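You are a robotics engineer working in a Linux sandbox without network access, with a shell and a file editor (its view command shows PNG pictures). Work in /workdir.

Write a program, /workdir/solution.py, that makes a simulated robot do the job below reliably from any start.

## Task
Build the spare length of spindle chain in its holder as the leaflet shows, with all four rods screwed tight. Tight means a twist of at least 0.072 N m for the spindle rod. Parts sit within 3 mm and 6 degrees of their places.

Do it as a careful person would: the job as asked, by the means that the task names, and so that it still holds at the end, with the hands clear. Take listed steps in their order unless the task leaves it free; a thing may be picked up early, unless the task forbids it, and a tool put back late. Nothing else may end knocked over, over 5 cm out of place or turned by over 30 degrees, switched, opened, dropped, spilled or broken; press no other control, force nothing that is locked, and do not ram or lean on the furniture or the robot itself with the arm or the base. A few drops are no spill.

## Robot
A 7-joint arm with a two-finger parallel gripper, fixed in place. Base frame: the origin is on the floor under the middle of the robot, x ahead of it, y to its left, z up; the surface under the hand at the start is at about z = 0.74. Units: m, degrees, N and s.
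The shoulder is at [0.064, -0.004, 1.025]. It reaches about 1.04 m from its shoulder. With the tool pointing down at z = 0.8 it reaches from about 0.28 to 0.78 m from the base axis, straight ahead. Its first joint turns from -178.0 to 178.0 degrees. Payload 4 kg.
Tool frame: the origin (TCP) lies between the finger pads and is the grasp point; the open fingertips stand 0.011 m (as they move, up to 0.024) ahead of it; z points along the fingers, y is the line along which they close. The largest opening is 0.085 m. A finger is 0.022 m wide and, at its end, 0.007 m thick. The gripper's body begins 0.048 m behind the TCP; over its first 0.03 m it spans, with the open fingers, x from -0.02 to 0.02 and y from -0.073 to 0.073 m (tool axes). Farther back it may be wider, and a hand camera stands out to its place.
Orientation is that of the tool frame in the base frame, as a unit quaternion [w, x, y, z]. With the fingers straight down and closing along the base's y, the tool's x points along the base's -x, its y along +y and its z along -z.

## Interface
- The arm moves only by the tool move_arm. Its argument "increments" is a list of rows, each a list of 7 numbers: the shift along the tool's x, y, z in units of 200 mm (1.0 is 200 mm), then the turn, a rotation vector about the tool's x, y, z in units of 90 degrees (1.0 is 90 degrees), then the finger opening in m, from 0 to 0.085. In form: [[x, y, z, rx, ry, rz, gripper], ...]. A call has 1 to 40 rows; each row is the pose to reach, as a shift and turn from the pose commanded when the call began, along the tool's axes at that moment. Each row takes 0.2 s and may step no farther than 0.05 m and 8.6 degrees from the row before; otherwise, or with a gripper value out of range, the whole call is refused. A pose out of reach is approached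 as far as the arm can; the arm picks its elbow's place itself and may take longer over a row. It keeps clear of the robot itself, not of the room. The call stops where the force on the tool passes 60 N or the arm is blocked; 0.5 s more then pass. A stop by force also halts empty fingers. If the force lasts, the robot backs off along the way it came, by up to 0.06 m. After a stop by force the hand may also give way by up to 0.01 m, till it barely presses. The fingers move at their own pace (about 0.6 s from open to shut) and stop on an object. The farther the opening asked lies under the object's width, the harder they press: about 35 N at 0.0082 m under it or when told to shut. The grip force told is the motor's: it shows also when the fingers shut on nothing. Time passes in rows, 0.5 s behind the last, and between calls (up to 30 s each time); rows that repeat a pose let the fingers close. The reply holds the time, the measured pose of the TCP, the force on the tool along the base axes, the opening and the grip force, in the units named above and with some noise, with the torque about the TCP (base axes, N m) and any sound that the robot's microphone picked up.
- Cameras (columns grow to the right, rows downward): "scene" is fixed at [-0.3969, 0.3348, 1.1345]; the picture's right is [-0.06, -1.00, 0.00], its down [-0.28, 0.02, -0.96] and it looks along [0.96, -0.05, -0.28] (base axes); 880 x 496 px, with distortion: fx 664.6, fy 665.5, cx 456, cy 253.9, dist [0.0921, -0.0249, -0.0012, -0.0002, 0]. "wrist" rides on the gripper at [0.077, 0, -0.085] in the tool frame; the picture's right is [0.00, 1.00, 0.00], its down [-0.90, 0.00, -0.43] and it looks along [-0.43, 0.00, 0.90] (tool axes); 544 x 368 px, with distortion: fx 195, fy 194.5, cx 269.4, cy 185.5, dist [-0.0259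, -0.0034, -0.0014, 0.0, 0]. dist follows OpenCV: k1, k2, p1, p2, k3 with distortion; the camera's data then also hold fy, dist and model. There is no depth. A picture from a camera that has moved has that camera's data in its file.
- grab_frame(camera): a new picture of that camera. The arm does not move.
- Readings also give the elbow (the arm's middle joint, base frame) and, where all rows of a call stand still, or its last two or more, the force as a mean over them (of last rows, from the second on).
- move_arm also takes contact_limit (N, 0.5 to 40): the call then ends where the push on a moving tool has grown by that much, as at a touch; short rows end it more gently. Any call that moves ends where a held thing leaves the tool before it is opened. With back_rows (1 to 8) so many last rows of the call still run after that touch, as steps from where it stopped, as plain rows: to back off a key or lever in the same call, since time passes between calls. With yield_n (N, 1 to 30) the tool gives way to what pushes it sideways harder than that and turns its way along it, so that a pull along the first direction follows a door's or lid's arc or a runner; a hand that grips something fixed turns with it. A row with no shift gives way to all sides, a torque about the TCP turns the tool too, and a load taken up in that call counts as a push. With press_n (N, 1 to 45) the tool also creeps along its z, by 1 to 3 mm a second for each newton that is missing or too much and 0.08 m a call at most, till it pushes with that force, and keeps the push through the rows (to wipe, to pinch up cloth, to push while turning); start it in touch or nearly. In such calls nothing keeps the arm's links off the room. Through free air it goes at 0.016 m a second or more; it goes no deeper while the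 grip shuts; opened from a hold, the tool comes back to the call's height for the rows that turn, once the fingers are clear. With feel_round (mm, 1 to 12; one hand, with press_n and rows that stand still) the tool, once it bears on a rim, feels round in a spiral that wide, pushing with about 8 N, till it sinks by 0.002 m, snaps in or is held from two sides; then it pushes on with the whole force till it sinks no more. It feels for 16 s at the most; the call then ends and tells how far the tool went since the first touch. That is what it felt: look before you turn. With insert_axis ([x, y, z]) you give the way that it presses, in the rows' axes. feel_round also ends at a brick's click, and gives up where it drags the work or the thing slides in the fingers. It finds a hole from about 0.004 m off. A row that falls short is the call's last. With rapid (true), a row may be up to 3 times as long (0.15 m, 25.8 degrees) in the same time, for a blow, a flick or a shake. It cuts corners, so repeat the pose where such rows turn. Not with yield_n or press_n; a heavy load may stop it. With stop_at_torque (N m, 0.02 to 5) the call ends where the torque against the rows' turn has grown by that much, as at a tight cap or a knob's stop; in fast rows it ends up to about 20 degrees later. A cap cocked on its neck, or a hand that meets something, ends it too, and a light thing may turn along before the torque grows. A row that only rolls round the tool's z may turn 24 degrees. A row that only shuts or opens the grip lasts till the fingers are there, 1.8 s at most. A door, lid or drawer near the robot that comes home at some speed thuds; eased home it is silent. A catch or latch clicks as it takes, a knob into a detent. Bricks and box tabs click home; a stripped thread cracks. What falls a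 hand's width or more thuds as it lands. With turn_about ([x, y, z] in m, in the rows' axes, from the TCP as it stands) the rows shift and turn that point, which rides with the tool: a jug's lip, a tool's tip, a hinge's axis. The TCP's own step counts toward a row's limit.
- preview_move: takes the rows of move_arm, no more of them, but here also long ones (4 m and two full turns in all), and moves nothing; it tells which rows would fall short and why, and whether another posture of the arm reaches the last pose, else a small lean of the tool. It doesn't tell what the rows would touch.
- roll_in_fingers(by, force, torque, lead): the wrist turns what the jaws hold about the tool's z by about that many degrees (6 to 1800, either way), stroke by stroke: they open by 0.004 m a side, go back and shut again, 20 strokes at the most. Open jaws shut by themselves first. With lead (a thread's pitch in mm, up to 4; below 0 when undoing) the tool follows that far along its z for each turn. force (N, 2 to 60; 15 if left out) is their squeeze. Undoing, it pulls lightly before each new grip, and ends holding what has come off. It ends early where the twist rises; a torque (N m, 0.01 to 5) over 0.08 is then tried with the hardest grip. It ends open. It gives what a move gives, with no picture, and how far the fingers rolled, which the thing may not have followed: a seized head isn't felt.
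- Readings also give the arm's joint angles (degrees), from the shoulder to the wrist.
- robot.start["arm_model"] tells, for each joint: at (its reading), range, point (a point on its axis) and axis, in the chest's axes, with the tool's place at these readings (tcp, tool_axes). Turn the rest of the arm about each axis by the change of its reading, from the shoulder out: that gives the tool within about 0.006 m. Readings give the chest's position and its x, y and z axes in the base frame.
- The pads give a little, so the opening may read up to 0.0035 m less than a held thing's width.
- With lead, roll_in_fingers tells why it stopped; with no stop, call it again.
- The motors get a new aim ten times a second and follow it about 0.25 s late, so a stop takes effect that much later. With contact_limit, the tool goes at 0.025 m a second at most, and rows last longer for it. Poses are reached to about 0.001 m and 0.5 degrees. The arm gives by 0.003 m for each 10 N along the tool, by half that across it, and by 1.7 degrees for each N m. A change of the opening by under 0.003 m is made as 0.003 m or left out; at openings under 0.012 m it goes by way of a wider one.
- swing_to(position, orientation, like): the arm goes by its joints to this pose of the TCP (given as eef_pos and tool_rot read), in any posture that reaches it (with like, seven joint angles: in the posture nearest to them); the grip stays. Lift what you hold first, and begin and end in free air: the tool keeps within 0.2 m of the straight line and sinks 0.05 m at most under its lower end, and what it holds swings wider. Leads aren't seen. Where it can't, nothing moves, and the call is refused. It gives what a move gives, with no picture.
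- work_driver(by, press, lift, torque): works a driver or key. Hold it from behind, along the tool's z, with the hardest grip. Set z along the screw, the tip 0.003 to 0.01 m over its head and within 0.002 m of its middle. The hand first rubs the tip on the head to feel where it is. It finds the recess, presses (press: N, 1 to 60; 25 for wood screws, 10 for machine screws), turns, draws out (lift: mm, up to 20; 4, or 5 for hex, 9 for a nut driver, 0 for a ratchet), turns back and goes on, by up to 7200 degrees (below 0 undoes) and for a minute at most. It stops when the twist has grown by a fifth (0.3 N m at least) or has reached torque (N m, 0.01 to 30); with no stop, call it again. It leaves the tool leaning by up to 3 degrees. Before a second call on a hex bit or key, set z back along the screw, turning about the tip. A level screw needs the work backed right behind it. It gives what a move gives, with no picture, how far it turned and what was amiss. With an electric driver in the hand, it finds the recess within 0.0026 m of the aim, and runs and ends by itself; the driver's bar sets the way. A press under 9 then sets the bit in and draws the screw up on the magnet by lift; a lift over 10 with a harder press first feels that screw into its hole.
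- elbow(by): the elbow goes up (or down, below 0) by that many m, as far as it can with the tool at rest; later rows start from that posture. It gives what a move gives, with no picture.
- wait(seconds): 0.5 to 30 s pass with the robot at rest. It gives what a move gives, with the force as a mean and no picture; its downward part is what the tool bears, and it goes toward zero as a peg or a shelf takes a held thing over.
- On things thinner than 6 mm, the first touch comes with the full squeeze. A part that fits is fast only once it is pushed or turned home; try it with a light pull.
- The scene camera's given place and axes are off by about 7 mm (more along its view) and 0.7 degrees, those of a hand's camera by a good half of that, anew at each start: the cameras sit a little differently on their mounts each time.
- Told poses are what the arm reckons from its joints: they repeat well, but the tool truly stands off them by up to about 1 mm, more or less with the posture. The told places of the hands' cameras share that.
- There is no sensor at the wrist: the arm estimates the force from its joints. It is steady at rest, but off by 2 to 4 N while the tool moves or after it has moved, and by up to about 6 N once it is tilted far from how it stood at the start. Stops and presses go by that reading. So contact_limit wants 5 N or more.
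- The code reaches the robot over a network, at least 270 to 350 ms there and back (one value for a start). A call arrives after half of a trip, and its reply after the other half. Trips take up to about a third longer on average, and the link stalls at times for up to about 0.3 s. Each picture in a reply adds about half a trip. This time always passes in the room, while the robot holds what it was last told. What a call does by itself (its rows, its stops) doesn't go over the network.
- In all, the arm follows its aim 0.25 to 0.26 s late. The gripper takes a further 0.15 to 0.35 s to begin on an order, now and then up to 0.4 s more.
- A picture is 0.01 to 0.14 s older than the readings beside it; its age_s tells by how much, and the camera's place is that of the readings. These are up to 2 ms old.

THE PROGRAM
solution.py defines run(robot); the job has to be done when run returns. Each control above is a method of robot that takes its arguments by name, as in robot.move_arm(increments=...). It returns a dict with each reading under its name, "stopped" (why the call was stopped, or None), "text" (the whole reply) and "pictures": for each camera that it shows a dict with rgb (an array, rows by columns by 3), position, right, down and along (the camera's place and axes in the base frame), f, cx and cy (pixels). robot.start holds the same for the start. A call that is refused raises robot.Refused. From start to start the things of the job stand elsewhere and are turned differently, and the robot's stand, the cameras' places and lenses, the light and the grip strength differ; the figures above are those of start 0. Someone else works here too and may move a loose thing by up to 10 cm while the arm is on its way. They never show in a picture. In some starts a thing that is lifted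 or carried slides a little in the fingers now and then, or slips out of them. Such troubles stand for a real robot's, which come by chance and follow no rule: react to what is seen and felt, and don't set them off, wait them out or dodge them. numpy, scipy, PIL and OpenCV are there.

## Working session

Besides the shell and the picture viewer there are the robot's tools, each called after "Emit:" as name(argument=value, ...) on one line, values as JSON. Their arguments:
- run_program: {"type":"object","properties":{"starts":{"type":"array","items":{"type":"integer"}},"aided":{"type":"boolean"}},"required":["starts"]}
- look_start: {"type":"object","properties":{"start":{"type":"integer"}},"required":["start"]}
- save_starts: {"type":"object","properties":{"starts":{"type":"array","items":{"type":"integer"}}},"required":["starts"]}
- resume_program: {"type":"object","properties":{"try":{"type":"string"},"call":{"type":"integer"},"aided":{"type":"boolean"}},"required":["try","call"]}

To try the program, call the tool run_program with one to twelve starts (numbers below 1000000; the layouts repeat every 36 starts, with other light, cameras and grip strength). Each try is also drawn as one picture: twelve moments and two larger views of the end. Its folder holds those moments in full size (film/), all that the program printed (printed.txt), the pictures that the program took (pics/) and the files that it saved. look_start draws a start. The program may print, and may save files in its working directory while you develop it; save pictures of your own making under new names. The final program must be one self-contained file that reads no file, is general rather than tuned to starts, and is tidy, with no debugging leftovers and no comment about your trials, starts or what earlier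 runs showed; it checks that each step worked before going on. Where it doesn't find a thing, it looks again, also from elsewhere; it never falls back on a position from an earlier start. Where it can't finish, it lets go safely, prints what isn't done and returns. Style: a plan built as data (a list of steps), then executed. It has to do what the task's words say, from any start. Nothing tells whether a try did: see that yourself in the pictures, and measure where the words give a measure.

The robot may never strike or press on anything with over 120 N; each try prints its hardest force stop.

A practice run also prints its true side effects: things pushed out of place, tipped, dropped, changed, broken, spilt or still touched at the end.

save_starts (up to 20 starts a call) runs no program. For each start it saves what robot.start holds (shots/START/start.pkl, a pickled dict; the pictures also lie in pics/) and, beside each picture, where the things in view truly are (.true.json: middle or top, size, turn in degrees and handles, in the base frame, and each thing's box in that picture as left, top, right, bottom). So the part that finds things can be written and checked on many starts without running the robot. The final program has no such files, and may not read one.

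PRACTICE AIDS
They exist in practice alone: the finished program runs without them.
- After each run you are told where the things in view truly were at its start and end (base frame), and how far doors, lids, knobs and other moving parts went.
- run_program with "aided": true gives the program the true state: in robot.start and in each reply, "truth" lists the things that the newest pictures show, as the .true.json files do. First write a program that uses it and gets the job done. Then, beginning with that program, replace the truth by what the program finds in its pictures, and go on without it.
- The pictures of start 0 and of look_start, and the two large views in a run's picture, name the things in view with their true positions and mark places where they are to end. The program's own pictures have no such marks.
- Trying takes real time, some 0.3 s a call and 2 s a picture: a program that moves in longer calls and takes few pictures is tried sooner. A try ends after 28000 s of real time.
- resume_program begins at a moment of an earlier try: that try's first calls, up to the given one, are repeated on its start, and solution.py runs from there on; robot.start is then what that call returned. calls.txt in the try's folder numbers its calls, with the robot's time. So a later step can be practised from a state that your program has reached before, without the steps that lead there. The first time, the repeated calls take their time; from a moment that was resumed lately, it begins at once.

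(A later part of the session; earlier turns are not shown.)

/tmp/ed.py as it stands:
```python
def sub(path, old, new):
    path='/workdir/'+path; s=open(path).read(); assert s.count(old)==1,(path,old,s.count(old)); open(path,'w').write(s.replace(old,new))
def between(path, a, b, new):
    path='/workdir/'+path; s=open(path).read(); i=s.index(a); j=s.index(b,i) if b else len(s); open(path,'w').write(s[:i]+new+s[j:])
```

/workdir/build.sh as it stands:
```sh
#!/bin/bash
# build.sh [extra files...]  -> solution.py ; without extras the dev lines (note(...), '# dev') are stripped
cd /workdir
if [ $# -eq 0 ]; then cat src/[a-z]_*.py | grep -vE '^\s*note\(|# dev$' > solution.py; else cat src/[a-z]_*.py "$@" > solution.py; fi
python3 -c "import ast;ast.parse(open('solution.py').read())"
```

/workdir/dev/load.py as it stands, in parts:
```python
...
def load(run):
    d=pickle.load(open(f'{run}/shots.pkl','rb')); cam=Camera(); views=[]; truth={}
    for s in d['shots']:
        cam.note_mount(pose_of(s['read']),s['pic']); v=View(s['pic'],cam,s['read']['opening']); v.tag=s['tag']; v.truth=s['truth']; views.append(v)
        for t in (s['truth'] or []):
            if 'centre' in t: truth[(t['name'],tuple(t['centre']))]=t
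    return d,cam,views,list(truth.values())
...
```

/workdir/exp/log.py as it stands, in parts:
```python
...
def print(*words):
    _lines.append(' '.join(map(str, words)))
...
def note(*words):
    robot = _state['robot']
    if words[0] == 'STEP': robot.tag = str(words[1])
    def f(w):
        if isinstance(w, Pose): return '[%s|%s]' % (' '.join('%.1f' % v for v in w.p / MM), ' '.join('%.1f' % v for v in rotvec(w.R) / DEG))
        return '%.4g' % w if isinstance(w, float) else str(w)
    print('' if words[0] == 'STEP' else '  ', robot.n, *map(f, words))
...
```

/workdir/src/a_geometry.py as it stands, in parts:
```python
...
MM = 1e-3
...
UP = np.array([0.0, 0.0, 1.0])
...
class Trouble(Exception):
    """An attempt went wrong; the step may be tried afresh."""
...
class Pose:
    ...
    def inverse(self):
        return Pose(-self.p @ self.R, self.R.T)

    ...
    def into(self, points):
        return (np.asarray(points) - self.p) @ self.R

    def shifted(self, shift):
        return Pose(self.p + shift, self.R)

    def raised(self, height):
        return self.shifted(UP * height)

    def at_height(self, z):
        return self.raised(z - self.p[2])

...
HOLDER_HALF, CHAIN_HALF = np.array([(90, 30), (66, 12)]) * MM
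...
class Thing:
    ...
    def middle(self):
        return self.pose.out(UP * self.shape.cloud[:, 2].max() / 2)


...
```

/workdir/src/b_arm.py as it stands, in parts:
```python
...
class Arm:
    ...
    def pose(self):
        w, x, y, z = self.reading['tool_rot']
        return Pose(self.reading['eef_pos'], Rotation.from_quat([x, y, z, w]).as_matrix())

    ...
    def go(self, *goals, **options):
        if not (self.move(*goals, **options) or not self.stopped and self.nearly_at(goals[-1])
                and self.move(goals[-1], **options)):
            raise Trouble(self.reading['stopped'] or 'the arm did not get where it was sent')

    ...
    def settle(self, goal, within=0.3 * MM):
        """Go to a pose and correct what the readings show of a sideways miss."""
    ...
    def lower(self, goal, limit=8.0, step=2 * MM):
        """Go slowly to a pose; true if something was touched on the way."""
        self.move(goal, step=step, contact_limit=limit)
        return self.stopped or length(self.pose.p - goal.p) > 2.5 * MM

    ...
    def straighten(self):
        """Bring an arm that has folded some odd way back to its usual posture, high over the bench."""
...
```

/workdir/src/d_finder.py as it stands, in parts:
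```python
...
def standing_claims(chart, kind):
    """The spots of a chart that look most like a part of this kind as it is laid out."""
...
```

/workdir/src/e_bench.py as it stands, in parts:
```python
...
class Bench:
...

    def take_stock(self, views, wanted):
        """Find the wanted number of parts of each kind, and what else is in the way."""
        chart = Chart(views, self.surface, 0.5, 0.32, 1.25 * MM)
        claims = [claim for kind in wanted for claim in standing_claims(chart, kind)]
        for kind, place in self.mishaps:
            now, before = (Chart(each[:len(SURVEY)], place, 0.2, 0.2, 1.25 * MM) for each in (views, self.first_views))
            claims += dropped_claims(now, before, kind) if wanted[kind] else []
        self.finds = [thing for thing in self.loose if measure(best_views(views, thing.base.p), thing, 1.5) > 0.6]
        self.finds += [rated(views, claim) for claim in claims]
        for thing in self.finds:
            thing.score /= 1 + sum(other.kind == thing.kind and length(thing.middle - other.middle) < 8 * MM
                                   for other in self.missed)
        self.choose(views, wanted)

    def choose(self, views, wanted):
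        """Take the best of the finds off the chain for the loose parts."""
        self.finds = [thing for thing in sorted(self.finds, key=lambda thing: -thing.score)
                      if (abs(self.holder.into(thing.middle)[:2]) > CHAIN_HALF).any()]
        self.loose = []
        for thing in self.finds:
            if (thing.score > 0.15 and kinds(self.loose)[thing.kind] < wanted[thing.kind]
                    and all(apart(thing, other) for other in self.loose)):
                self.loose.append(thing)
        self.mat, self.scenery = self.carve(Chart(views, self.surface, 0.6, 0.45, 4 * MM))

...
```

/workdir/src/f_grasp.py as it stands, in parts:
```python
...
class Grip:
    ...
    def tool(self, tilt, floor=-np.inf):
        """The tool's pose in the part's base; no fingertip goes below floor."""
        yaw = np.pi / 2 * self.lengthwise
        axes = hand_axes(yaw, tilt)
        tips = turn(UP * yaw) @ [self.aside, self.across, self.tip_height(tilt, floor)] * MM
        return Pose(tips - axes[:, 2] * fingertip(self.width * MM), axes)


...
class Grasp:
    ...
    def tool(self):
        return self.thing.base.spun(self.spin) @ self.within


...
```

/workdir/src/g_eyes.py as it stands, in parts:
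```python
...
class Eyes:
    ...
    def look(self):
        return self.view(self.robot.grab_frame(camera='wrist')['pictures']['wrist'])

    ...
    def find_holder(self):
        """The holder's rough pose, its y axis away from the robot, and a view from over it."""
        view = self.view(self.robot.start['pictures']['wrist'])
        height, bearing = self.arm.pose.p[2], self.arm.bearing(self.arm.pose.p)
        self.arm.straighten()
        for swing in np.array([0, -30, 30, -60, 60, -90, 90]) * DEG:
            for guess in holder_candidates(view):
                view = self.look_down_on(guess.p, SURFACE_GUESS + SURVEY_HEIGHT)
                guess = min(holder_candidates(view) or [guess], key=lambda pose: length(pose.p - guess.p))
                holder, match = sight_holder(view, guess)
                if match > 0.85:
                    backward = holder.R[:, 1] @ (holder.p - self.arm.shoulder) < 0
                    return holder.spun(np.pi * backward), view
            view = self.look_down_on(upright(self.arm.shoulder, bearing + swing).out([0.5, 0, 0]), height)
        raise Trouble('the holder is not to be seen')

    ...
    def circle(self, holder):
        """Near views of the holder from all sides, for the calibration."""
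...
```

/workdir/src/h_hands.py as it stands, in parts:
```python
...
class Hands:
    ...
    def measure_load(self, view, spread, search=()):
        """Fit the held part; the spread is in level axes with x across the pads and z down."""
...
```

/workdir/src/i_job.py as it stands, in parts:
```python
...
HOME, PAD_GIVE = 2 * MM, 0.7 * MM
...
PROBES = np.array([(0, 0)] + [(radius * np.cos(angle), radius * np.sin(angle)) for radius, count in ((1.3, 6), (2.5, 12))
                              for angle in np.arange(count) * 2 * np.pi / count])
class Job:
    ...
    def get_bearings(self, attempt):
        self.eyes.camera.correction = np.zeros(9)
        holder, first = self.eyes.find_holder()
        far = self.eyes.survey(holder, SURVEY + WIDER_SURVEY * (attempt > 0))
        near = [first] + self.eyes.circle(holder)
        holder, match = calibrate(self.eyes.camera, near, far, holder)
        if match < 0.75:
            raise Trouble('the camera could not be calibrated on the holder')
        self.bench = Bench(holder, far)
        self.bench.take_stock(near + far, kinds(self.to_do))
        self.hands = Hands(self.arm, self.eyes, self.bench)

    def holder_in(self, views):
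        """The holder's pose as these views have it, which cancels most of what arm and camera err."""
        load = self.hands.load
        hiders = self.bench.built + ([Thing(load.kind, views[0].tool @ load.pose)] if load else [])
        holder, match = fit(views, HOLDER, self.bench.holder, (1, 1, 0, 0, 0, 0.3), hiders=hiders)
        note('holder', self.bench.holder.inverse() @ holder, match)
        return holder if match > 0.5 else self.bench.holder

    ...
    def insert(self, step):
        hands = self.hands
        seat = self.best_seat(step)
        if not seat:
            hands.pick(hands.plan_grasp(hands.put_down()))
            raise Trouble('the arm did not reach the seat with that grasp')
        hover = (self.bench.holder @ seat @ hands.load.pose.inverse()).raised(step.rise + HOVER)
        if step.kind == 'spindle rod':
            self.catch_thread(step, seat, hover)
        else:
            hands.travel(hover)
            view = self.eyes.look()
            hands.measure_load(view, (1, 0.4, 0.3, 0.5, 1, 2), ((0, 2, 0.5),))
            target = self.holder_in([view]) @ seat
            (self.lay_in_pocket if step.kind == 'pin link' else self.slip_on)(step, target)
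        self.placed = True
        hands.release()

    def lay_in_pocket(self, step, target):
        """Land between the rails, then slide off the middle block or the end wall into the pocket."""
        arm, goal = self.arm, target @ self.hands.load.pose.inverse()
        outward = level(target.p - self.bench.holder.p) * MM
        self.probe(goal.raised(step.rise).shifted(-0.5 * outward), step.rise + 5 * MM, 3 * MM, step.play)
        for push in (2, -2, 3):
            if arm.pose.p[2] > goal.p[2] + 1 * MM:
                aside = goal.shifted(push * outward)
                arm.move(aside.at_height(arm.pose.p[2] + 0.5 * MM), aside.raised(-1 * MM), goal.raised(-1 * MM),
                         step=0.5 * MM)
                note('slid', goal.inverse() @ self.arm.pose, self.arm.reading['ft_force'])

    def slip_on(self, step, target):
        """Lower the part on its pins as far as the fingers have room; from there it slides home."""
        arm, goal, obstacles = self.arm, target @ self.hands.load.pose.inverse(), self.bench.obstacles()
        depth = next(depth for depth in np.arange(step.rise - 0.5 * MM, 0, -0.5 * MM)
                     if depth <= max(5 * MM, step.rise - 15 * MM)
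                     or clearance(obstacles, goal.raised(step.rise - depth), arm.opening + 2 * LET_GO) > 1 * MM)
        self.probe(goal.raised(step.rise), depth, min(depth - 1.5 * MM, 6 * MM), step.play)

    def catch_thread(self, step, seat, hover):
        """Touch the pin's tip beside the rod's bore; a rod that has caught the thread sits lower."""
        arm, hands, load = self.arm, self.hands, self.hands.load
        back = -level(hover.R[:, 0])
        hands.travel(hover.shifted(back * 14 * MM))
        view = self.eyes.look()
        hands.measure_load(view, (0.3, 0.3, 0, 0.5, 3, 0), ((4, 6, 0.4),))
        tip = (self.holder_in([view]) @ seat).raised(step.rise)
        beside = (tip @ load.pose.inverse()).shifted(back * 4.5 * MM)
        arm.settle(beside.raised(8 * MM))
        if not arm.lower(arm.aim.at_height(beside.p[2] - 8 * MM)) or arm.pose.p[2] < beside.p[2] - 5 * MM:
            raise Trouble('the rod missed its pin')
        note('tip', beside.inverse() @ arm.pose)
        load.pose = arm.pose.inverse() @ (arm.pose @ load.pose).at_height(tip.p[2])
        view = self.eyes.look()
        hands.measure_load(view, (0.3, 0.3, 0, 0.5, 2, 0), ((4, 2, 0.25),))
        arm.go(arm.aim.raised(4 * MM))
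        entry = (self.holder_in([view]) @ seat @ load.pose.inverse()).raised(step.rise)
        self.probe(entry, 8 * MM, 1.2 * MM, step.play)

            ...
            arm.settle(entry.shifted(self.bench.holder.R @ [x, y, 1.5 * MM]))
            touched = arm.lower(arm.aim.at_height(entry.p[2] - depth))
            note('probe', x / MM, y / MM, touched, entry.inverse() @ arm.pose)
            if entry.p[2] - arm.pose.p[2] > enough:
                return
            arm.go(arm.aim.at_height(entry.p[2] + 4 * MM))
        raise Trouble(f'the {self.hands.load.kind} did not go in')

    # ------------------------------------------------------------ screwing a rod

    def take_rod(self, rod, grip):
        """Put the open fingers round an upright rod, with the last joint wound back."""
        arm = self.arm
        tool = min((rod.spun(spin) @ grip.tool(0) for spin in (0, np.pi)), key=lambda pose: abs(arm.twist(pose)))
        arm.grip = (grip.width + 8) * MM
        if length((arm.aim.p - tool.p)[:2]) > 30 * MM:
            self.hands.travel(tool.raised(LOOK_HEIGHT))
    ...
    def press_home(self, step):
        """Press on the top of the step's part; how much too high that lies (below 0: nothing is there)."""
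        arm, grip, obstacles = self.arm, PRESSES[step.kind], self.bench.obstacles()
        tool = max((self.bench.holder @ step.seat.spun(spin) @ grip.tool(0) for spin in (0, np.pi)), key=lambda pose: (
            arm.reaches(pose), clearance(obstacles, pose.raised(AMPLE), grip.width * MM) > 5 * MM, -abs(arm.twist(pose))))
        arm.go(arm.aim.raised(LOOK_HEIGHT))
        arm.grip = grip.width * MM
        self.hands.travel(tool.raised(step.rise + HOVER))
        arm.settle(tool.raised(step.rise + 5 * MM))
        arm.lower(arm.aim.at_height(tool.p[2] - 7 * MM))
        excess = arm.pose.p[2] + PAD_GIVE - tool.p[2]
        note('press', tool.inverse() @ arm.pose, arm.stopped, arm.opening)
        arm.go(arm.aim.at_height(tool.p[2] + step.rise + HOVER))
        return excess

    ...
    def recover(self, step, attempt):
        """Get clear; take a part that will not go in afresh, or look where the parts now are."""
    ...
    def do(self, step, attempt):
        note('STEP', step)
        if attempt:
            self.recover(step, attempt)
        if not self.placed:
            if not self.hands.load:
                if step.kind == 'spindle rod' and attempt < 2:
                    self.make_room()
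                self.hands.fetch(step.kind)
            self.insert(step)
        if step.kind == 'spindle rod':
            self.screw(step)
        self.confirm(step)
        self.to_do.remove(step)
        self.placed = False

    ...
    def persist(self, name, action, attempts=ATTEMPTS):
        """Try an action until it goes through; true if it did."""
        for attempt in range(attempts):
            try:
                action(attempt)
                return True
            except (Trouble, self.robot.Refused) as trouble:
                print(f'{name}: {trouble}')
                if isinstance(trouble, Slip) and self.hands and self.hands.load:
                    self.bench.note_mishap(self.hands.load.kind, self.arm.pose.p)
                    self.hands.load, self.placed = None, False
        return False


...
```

```bash
cd /workdir; python3 - <<'E'
import pickle,numpy as np,glob
for d in sorted(glob.glob('runs/024_*')):
    s=pickle.load(open(d+'/shots.pkl','rb'))
    J=np.array([x['read']['joint angles'] for x in s['shots']])
    print(d, 'max|j3| %.0f'%abs(J[:,2]).max(), 'j1', J[:,0].min(), J[:,0].max(), 'j2',J[:,1].min(), 'j5',abs(J[:,4]).max())
s=pickle.load(open('runs/024_start880005/shots.pkl','rb'))
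for x in s['shots'][:70]:
    print(x['n'],x['tag'],x['read']['joint angles'],np.round(x['read']['eef_pos'],3))
E
```

```text
runs/024_start308544 max|j3| 42 j1 19.8 90.4 j2 6.6 j5 28.1
runs/024_start41405 max|j3| 41 j1 5.4 73.8 j2 2.4 j5 36.6
runs/024_start430141 max|j3| 78 j1 -38.8 55.5 j2 7.3 j5 52.8
runs/024_start556460 max|j3| 52 j1 -110.4 -29.3 j2 -7.4 j5 24.7
runs/024_start632451 max|j3| 65 j1 -19.0 48.4 j2 9.1 j5 57.5
runs/024_start741998 max|j3| 61 j1 -58.8 31.4 j2 -15.0 j5 50.7
runs/024_start776340 max|j3| 40 j1 2.9 70.9 j2 -1.0 j5 23.9
runs/024_start821698 max|j3| 40 j1 11.1 80.0 j2 5.7 j5 30.3
runs/024_start880005 max|j3| 128 j1 -172.8 14.8 j2 -71.9 j5 72.7
runs/024_start882227 max|j3| 36 j1 2.0 73.0 j2 1.1 j5 30.7
runs/024_start922546 max|j3| 49 j1 -0.8 83.6 j2 -0.7 j5 32.4
runs/024_start945249 max|j3| 47 j1 2.1 81.7 j2 7.2 j5 32.2
3  [-42.3, 8.0, -35.1, 124.8, 11.8, 29.1, -11.6] [ 0.437 -0.071  0.945]
6  [-5.6, 26.3, -40.7, 101.7, 29.6, 40.6, -25.5] [0.535 0.205 0.954]
8  [-27.1, 19.9, -37.9, 109.2, 22.9, 36.6, -20.7] [0.533 0.02  0.955]
10  [-42.4, 22.5, -30.9, 104.1, 19.9, 37.8, -17.4] [ 0.536 -0.164  0.954]
12  [-51.1, 32.7, -23.9, 86.0, 19.7, 44.6, -15.0] [ 0.545 -0.353  0.955]
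14  [-69.4, 14.4, -23.5, 113.7, 12.2, 33.1, -11.6] [ 0.351 -0.345  0.955]
16  [-65.2, -3.5, -33.5, 132.1, -4.6, 31.0, 5.5] [ 0.34  -0.157  0.955]
18  [-48.9, -14.8, -39.7, 137.8, -23.4, 36.1, 29.2] [0.332 0.018 0.955]
20  [-63.9, -6.6, -89.9, 128.7, -16.7, 32.6, 20.3] [0.34  0.196 0.955]
23  [-159.8, -39.5, -127.7, 102.9, -37.0, 56.9, 126.8] [ 0.488 -0.078  0.86 ]
25  [-167.4, -38.4, -119.4, 119.7, -72.5, 61.2, 125.6] [ 0.487 -0.079  0.862]
27  [-148.6, -55.9, -99.1, 103.0, -57.6, 75.1, 54.2] [ 0.487 -0.079  0.861]
29  [-157.9, -61.9, -98.1, 93.7, -59.7, 93.1, 11.7] [ 0.488 -0.078  0.861]
31  [-141.1, -71.7, -81.3, 102.7, -64.8, 85.7, -34.2] [ 0.488 -0.079  0.862]
33 pin link at -35 mm [-137.5, -68.4, -105.9, 71.2, -64.1, 83.1, 43.7] [0.626 0.151 0.82 ]
37 pin link at -35 mm [-137.5, -71.9, -107.7, 73.3, -67.0, 79.1, 44.9] [0.625 0.15  0.776]
40 pin link at -35 mm [-144.7, -62.3, -100.3, 107.5, -65.7, 73.0, 66.0] [ 0.484 -0.045  0.809]
53 pin link at +35 mm [-105.9, -55.5, -99.8, 118.6, -62.1, 66.4, 76.0] [0.38  0.175 0.819]
60 pin link at +35 mm [-108.8, -59.8, -105.1, 120.3, -69.1, 63.1, 79.9] [0.382 0.174 0.775]
63 pin link at +35 mm [-154.7, -61.7, -102.2, 104.8, -64.5, 72.1, 72.9] [ 0.486 -0.114  0.809]
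75 inner link at +0 mm [-158.6, -65.6, -112.8, 72.8, -59.4, 77.7, 90.3] [ 0.64  -0.051  0.811]
79 inner link at +0 mm [-158.8, -69.0, -114.7, 74.5, -62.3, 73.8, 91.8] [ 0.64  -0.051  0.767]
82 inner link at +0 mm [-147.8, -68.1, -91.0, 105.6, -69.0, 82.8, -16.5] [ 0.485 -0.079  0.824]
99 steel bush at -52.5 mm [-142.4, -50.0, -96.7, 133.9, -62.1, 59.4, 71.2] [ 0.332 -0.057  0.816]
106 steel bush at -52.5 mm [-146.9, -55.5, -104.3, 136.0, -72.7, 56.7, 78.3] [ 0.333 -0.056  0.771]
109 steel bush at -52.5 mm [-140.9, -66.5, -91.6, 106.6, -67.9, 82.0, -24.4] [ 0.485 -0.026  0.828]
128 steel bush at +52.5 mm [-117.7, -57.3, -108.5, 101.8, -59.2, 68.1, 57.8] [0.471 0.19  0.816]
132 steel bush at +52.5 mm [-119.2, -61.3, -112.2, 103.5, -64.3, 64.3, 60.6] [0.471 0.19  0.771]
135 steel bush at +52.5 mm [-156.0, -66.0, -94.0, 102.5, -67.1, 81.2, -13.9] [ 0.487 -0.132  0.828]
151 outer plate at -35 mm [-133.2, -60.2, -106.5, 98.3, -61.0, 71.8, 42.6] [0.522 0.081 0.815]
156 outer plate at -35 mm [-134.4, -64.0, -109.9, 100.2, -66.3, 67.8, 45.0] [0.523 0.081 0.769]
159 outer plate at -35 mm [-146.4, -57.0, -106.2, 107.3, -61.1, 67.5, 61.9] [ 0.485 -0.045  0.813]
174 outer plate at +35 mm [-137.2, -63.5, -106.4, 89.0, -62.4, 75.9, 39.4] [0.568 0.081 0.815]
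178 outer plate at +35 mm [-138.0, -67.4, -109.2, 90.4, -66.5, 72.2, 40.8] [0.568 0.08  0.77 ]
181 outer plate at +35 mm [-156.0, -58.2, -105.9, 104.7, -61.3, 69.1, 70.7] [ 0.484 -0.114  0.814]
197 spindle rod at -52.5 mm [-159.1, -56.3, -104.0, 111.0, -61.3, 67.4, 80.1] [ 0.44  -0.143  0.817]
202 spindle rod at -52.5 mm [-160.8, -60.6, -108.3, 112.6, -67.2, 63.8, 83.2] [ 0.441 -0.143  0.773]
210 spindle rod at -52.5 mm [-172.8, -57.9, -102.1, 75.3, -55.9, 87.8, 49.2] [ 0.556 -0.222  0.917]
219 spindle rod at -52.5 mm [-138.4, -48.8, -94.0, 101.9, -49.7, 79.5, 54.6] [ 0.472 -0.026  0.924]
225 spindle rod at -52.5 mm [-138.9, -50.3, -95.4, 102.2, -51.7, 77.5, 55.2] [ 0.481 -0.026  0.91 ]
258 spindle rod at -17.5 mm [2.9, 24.2, -28.0, 102.7, 20.4, 37.4, -18.3] [0.533 0.205 0.945]
260 spindle rod at -17.5 mm [-16.6, 18.1, -24.1, 110.9, 15.1, 33.2, -14.1] [0.531 0.02  0.946]
262 spindle rod at -17.5 mm [-33.1, 21.2, -18.2, 105.7, 11.8, 34.8, -10.6] [ 0.535 -0.163  0.944]
264 spindle rod at -17.5 mm [-43.3, 31.3, -10.8, 87.7, 8.7, 41.6, -6.9] [ 0.542 -0.351  0.945]
266 spindle rod at -17.5 mm [-55.6, 13.7, -6.6, 115.3, 3.6, 31.1, -3.6] [ 0.349 -0.344  0.946]
268 spindle rod at -17.5 mm [-46.4, -2.8, -16.4, 134.4, -1.6, 28.1, 1.5] [ 0.338 -0.155  0.945]
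270 spindle rod at -17.5 mm [-32.7, -11.1, -29.2, 139.5, -15.1, 31.2, 18.3] [0.332 0.018 0.946]
272 spindle rod at -17.5 mm [-19.4, 2.1, -54.5, 130.6, 3.2, 28.3, -2.7] [0.337 0.195 0.945]
274 spindle rod at -17.5 mm [-40.0, 45.0, -15.5, 64.4, 11.4, 71.9, -19.6] [ 0.557 -0.317  0.918]
283 spindle rod at -17.5 mm [-31.4, 25.7, -31.9, 102.4, 16.0, 56.2, -6.6] [ 0.471 -0.061  0.924]
289 spindle rod at -17.5 mm [-30.1, 27.4, -30.8, 102.6, 17.3, 53.8, -7.7] [ 0.481 -0.062  0.909]
325 spindle rod at +17.5 mm [-30.3, 48.2, 14.5, 57.1, -11.2, 75.9, 13.1] [ 0.557 -0.366  0.916]
332 spindle rod at +17.5 mm [-9.5, 22.8, 5.4, 102.0, -2.5, 55.3, 16.5] [ 0.471 -0.097  0.924]
337 spindle rod at +17.5 mm [-9.6, 24.5, 5.2, 102.4, -3.0, 52.3, 16.6] [ 0.481 -0.097  0.91 ]
362 spindle rod at +52.5 mm [-17.9, 41.3, 20.4, 72.1, -14.0, 69.2, -6.3] [ 0.555 -0.27   0.916]
371 spindle rod at +52.5 mm [-12.3, 24.0, 8.3, 100.0, -4.4, 56.5, 22.8] [ 0.471 -0.132  0.924]
377 spindle rod at +52.5 mm [-11.9, 25.6, 8.2, 100.5, -4.5, 53.6, 22.3] [ 0.48  -0.133  0.91 ]
406 spindle collar at -52.5 mm [-5.4, 44.6, 6.9, 84.3, -6.2, 51.3, -1.1] [ 0.595 -0.087  0.817]
412 spindle collar at -52.5 mm [-5.7, 48.8, 6.4, 85.8, -6.7, 45.6, -0.6] [ 0.595 -0.087  0.772]
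415 spindle collar at -52.5 mm [14.8, 21.8, 25.4, 98.9, -10.2, 61.6, -75.7] [ 0.485 -0.027  0.955]
431 spindle collar at -17.5 mm [-12.4, 26.5, 15.3, 125.2, -13.7, 30.1, 8.1] [ 0.368 -0.136  0.818]
438 spindle collar at -17.5 mm [-16.0, 33.3, 11.1, 126.8, -17.1, 21.4, 11.1] [ 0.37  -0.137  0.773]
441 spindle collar at -17.5 mm [10.7, 22.3, 26.6, 98.3, -11.4, 61.8, -70.4] [ 0.485 -0.061  0.955]
454 spindle collar at +17.5 mm [-22.1, 38.0, 13.1, 99.7, -11.2, 43.9, 11.1] [ 0.464 -0.24   0.818]
461 spindle collar at +17.5 mm [-23.2, 42.6, 11.6, 101.5, -12.8, 37.1, 12.1] [ 0.465 -0.241  0.773]
464 spindle collar at +17.5 mm [6.1, 23.4, 27.0, 96.6, -11.6, 63.1, -65.3] [ 0.485 -0.097  0.955]
477 spindle collar at +52.5 mm [-29.4, 41.1, 13.1, 93.0, -11.6, 47.4, 17.3] [ 0.459 -0.305  0.817]
484 spindle collar at +52.5 mm [-30.2, 45.5, 11.9, 94.4, -12.8, 41.6, 18.2] [ 0.46  -0.306  0.773]
487 spindle collar at +52.5 mm [1.4, 24.3, 27.2, 95.4, -12.5, 63.3, -60.4] [ 0.484 -0.132  0.955]
```

```bash
cd /workdir; cat > /tmp/e1.py <<'E'
import sys; sys.path.insert(0,'/tmp')
from ed import *
between('src/i_job.py', "        beside = (tip @ load.pose.inverse()).shifted(back * 4.5 * MM)\n", "        view = self.eyes.look()\n        hands.measure_load(view, (0.3, 0.3, 0, 0.5, 2, 0)",
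"""        over = tip @ load.pose.inverse()
        sunk = self.touch(over.shifted(back * 4.5 * MM), 8 * MM, 8 * MM)
        if sunk > 1 * MM:
            arm.go(arm.aim.at_height(over.p[2] + 8 * MM))
            sunk = min(sunk, self.touch(over.shifted(np.cross(UP, back) * 5 * MM), 8 * MM, 8 * MM))
        if sunk > 5 * MM:
            raise Trouble('the rod missed its pin')
        load.pose = arm.pose.inverse() @ (arm.pose @ load.pose).raised(sunk)
""")
between('src/i_job.py', "        arm.go(arm.aim.raised(4 * MM))\n        entry =", "    # ------------------------------------------------------------ screwing a rod",
"""        arm.go(arm.aim.at_height(over.p[2] - sunk + 4 * MM))
        entry = (self.holder_in([view]) @ seat @ load.pose.inverse()).raised(step.rise)
        self.probe(entry, 8 * MM, step.play, least=1.2 * MM, most=4.5 * MM)

    def touch(self, pose, above, below):
        \"\"\"Lower the tool from above a pose to below it; how far under the pose it stops.\"\"\"
        arm = self.arm
        arm.settle(pose.raised(above))
        arm.lower(arm.aim.at_height(pose.p[2] - below))
        note('touch', arm.stopped, pose.inverse() @ arm.pose)
        return pose.p[2] - arm.pose.p[2]

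    def probe(self, entry, depth, play, least, most=np.inf):
        \"\"\"Lower the part by depth from its entry, there and round about, until it sinks as it should.\"\"\"
        for x, y in PROBES * play * MM:
            if least < self.touch(entry.shifted(self.bench.holder.R @ [x, y, 0]), 1.5 * MM, depth) < most:
                return
            self.arm.go(self.arm.aim.at_height(entry.p[2] + 4 * MM))
        raise Trouble(f'the {self.hands.load.kind} did not go in')

""")
sub('src/i_job.py', "step.rise + 5 * MM, 3 * MM, step.play)", "step.rise + 5 * MM, step.play, least=3 * MM)")
sub('src/i_job.py', "depth, min(depth - 1.5 * MM, 6 * MM), step.play)", "depth, step.play, least=min(depth - 1.5 * MM, 6 * MM))")
sub('src/i_job.py', """        arm.settle(tool.raised(step.rise + 5 * MM))
        arm.lower(arm.aim.at_height(tool.p[2] - 7 * MM))
        excess = arm.pose.p[2] + PAD_GIVE - tool.p[2]
        note('press', tool.inverse() @ arm.pose, arm.stopped, arm.opening)
""", """        excess = PAD_GIVE - self.touch(tool, step.rise + 5 * MM, 7 * MM)
        note('press', excess / MM, arm.opening)
""")
sub('src/i_job.py', """            self.recover(step, attempt)
        if not self.placed:
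""", """            self.recover(step, attempt)
        self.arm.straighten()
        if not self.placed:
""")
sub('src/i_job.py', "        near = [first] + self.eyes.circle(holder)\n", "        self.arm.straighten()\n        near = [first] + self.eyes.circle(holder)\n")
sub('src/i_job.py', "except (Trouble, self.robot.Refused) as trouble:", "except (Trouble, self.robot.Refused, ValueError, cv2.error) as trouble:")
sub('src/e_bench.py', "        claims = [claim for kind in wanted for claim in standing_claims(chart, kind)]\n",
 "        claims = [claim for kind in wanted for claim in standing_claims(chart, kind) if self.off(claim, HOLDER_HALF)]\n")
sub('src/e_bench.py', """        self.finds = [thing for thing in sorted(self.finds, key=lambda thing: -thing.score)
                      if (abs(self.holder.into(thing.middle)[:2]) > CHAIN_HALF).any()]
""", """        self.finds = sorted((thing for thing in self.finds if self.off(thing, CHAIN_HALF)),
                            key=lambda thing: -thing.score)
""")
sub('src/e_bench.py', "    def take_stock(self, views, wanted):", '''    def off(self, thing, half):
        """Whether a thing lies outside a rectangle of these half sizes round the holder's middle."""
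        return (abs(self.holder.into(thing.middle)[:2]) > half).any()

    def take_stock(self, views, wanted):''')
E
python3 /tmp/e1.py; sed -n 85,135p src/i_job.py; cat dev/stats.py
```

```text
    def best_seat(self, step):
        """The held part's seat, spun so that the arm reaches it with room for the hand, or None."""
        arm, load, obstacles, options = self.arm, self.hands.load, self.bench.obstacles(), []
        for spin in np.arange(0, 360, 180 if load.turns else 45):
            seat = step.seat.spun(spin * DEG)
            tool = self.bench.holder @ seat @ load.pose.inverse()
            if arm.reaches(tool) and arm.reaches(tool.raised(step.rise + HOVER)):
                room = clearance(obstacles, tool.raised(min(step.rise, 12 * MM)), arm.opening + 2 * LET_GO)
                options.append((min(room, 3 * MM) // MM, spin % 180 == 0, -abs(arm.twist(tool)), seat))
        return max(options, key=lambda option: option[:3])[3] if options else None

    def insert(self, step):
        hands = self.hands
        seat = self.best_seat(step)
        if not seat:
            hands.pick(hands.plan_grasp(hands.put_down()))
            raise Trouble('the arm did not reach the seat with that grasp')
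        hover = (self.bench.holder @ seat @ hands.load.pose.inverse()).raised(step.rise + HOVER)
        if step.kind == 'spindle rod':
            self.catch_thread(step, seat, hover)
        else:
            hands.travel(hover)
            view = self.eyes.look()
            hands.measure_load(view, (1, 0.4, 0.3, 0.5, 1, 2), ((0, 2, 0.5),))
            target = self.holder_in([view]) @ seat
            (self.lay_in_pocket if step.kind == 'pin link' else self.slip_on)(step, target)
        self.placed = True
        hands.release()

    def lay_in_pocket(self, step, target):
        """Land between the rails, then slide off the middle block or the end wall into the pocket."""
        arm, goal = self.arm, target @ self.hands.load.pose.inverse()
        outward = level(target.p - self.bench.holder.p) * MM
        self.probe(goal.raised(step.rise).shifted(-0.5 * outward), step.rise + 5 * MM, step.play, least=3 * MM)
        for push in (2, -2, 3):
            if arm.pose.p[2] > goal.p[2] + 1 * MM:
                aside = goal.shifted(push * outward)
                arm.move(aside.at_height(arm.pose.p[2] + 0.5 * MM), aside.raised(-1 * MM), goal.raised(-1 * MM),
                         step=0.5 * MM)
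                note('slid', goal.inverse() @ self.arm.pose, self.arm.reading['ft_force'])

    def slip_on(self, step, target):
        """Lower the part on its pins as far as the fingers have room; from there it slides home."""
        arm, goal, obstacles = self.arm, target @ self.hands.load.pose.inverse(), self.bench.obstacles()
        depth = next(depth for depth in np.arange(step.rise - 0.5 * MM, 0, -0.5 * MM)
                     if depth <= max(5 * MM, step.rise - 15 * MM)
                     or clearance(obstacles, goal.raised(step.rise - depth), arm.opening + 2 * LET_GO) > 1 * MM)
        self.probe(goal.raised(step.rise), depth, step.play, least=min(depth - 1.5 * MM, 6 * MM))

    def catch_thread(self, step, seat, hover):
import sys,glob,re,collections
import numpy as np
st=collections.defaultdict(list)
for r in sorted(sum((glob.glob(f'/workdir/runs/{a}*') for a in sys.argv[1:]),[])):
    try: L=open(r+'/log.txt').read().split('\n')
    except FileNotFoundError: L=open(r+'/printed.txt').read().split('\n')
    kind=None; n=0; name=r.split('/')[-1]
    for l in L:
        w=l.split()
        if 'STEP' in l: kind=' '.join(w[2:4]); n=0
        elif len(w)>1 and w[1]=='probe': n+=1
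        elif len(w)>1 and w[1] in('look','load','press','tip'):
            m=re.search(r'\[(.*?)\|(.*?)\] ?([\d.]*)',l); p=np.array(m[1].split(),float); a=np.array(m[2].split(),float); q=float(m[3] or 1)
            if w[1]=='press': st[kind+' probes'].append(n); st[kind+' press'].append(-p[2]); continue
            if np.abs(p).max()>1.9 or np.abs(a).max()>(2.9 if w[1]=='look' else 1.9) or q<0.42: print(name,kind,l[:75])
        elif 'left the tool' in l or 'sound' in l: print(name,kind,l[:200])
for k,v in st.items(): print(k,v if 'probes' in k else (min(v),np.median(v),max(v)))
```

```bash
cd /workdir; cat > dev/stats.py <<'E'
import sys,glob,re,collections
import numpy as np
st=collections.defaultdict(list)
for r in sorted(sum((glob.glob(f'/workdir/runs/{a}*') for a in sys.argv[1:]),[])):
    try: L=open(r+'/log.txt').read().split('\n')
    except FileNotFoundError: L=open(r+'/printed.txt').read().split('\n')
    kind=None; n=0; name=r.split('/')[-1]
    for l in L:
        w=l.split()
        if 'STEP' in l: kind=' '.join(w[2:4]); n=0
        elif len(w)>1 and w[1]=='touch': n+=1
        elif len(w)>1 and w[1]=='press': st[kind+' probes'].append(n-1-(kind=='spindle rod')); st[kind+' press'].append(float(w[2]))
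        elif len(w)>1 and w[1] in('look','load'):
            m=re.search(r'\[(.*?)\|(.*?)\] ?([\d.]*)',l); p=np.array(m[1].split(),float); a=np.array(m[2].split(),float); q=float(m[3] or 1)
            if np.abs(p).max()>2.4 or np.abs(a).max()>(3.9 if w[1]=='look' else 2.4) or q<0.42: print(name,kind,l[:75])
        elif 'left the tool' in l or 'sound' in l or 'swing_to' in l or 'out of reach' in l: print(name,kind,l[:160])
for k,v in st.items(): print(k,dict(sorted(collections.Counter(v).items())) if 'probes' in k else (min(v),np.median(v),max(v)))
E
./build.sh exp/log.py; python3 -c "
import random
random.seed(7)
print([36*random.randrange(1000,27000)+l for l in [1,6,7,14,15,17,20,22,23,25,26,27,28,29,30,31,32,35]])"
```

```text
[417997, 213954, 501739, 803858, 92967, 121445, 668144, 147046, 467375, 723481, 104426, 634599, 289288, 80237, 137406, 547555, 529304, 118439]
```

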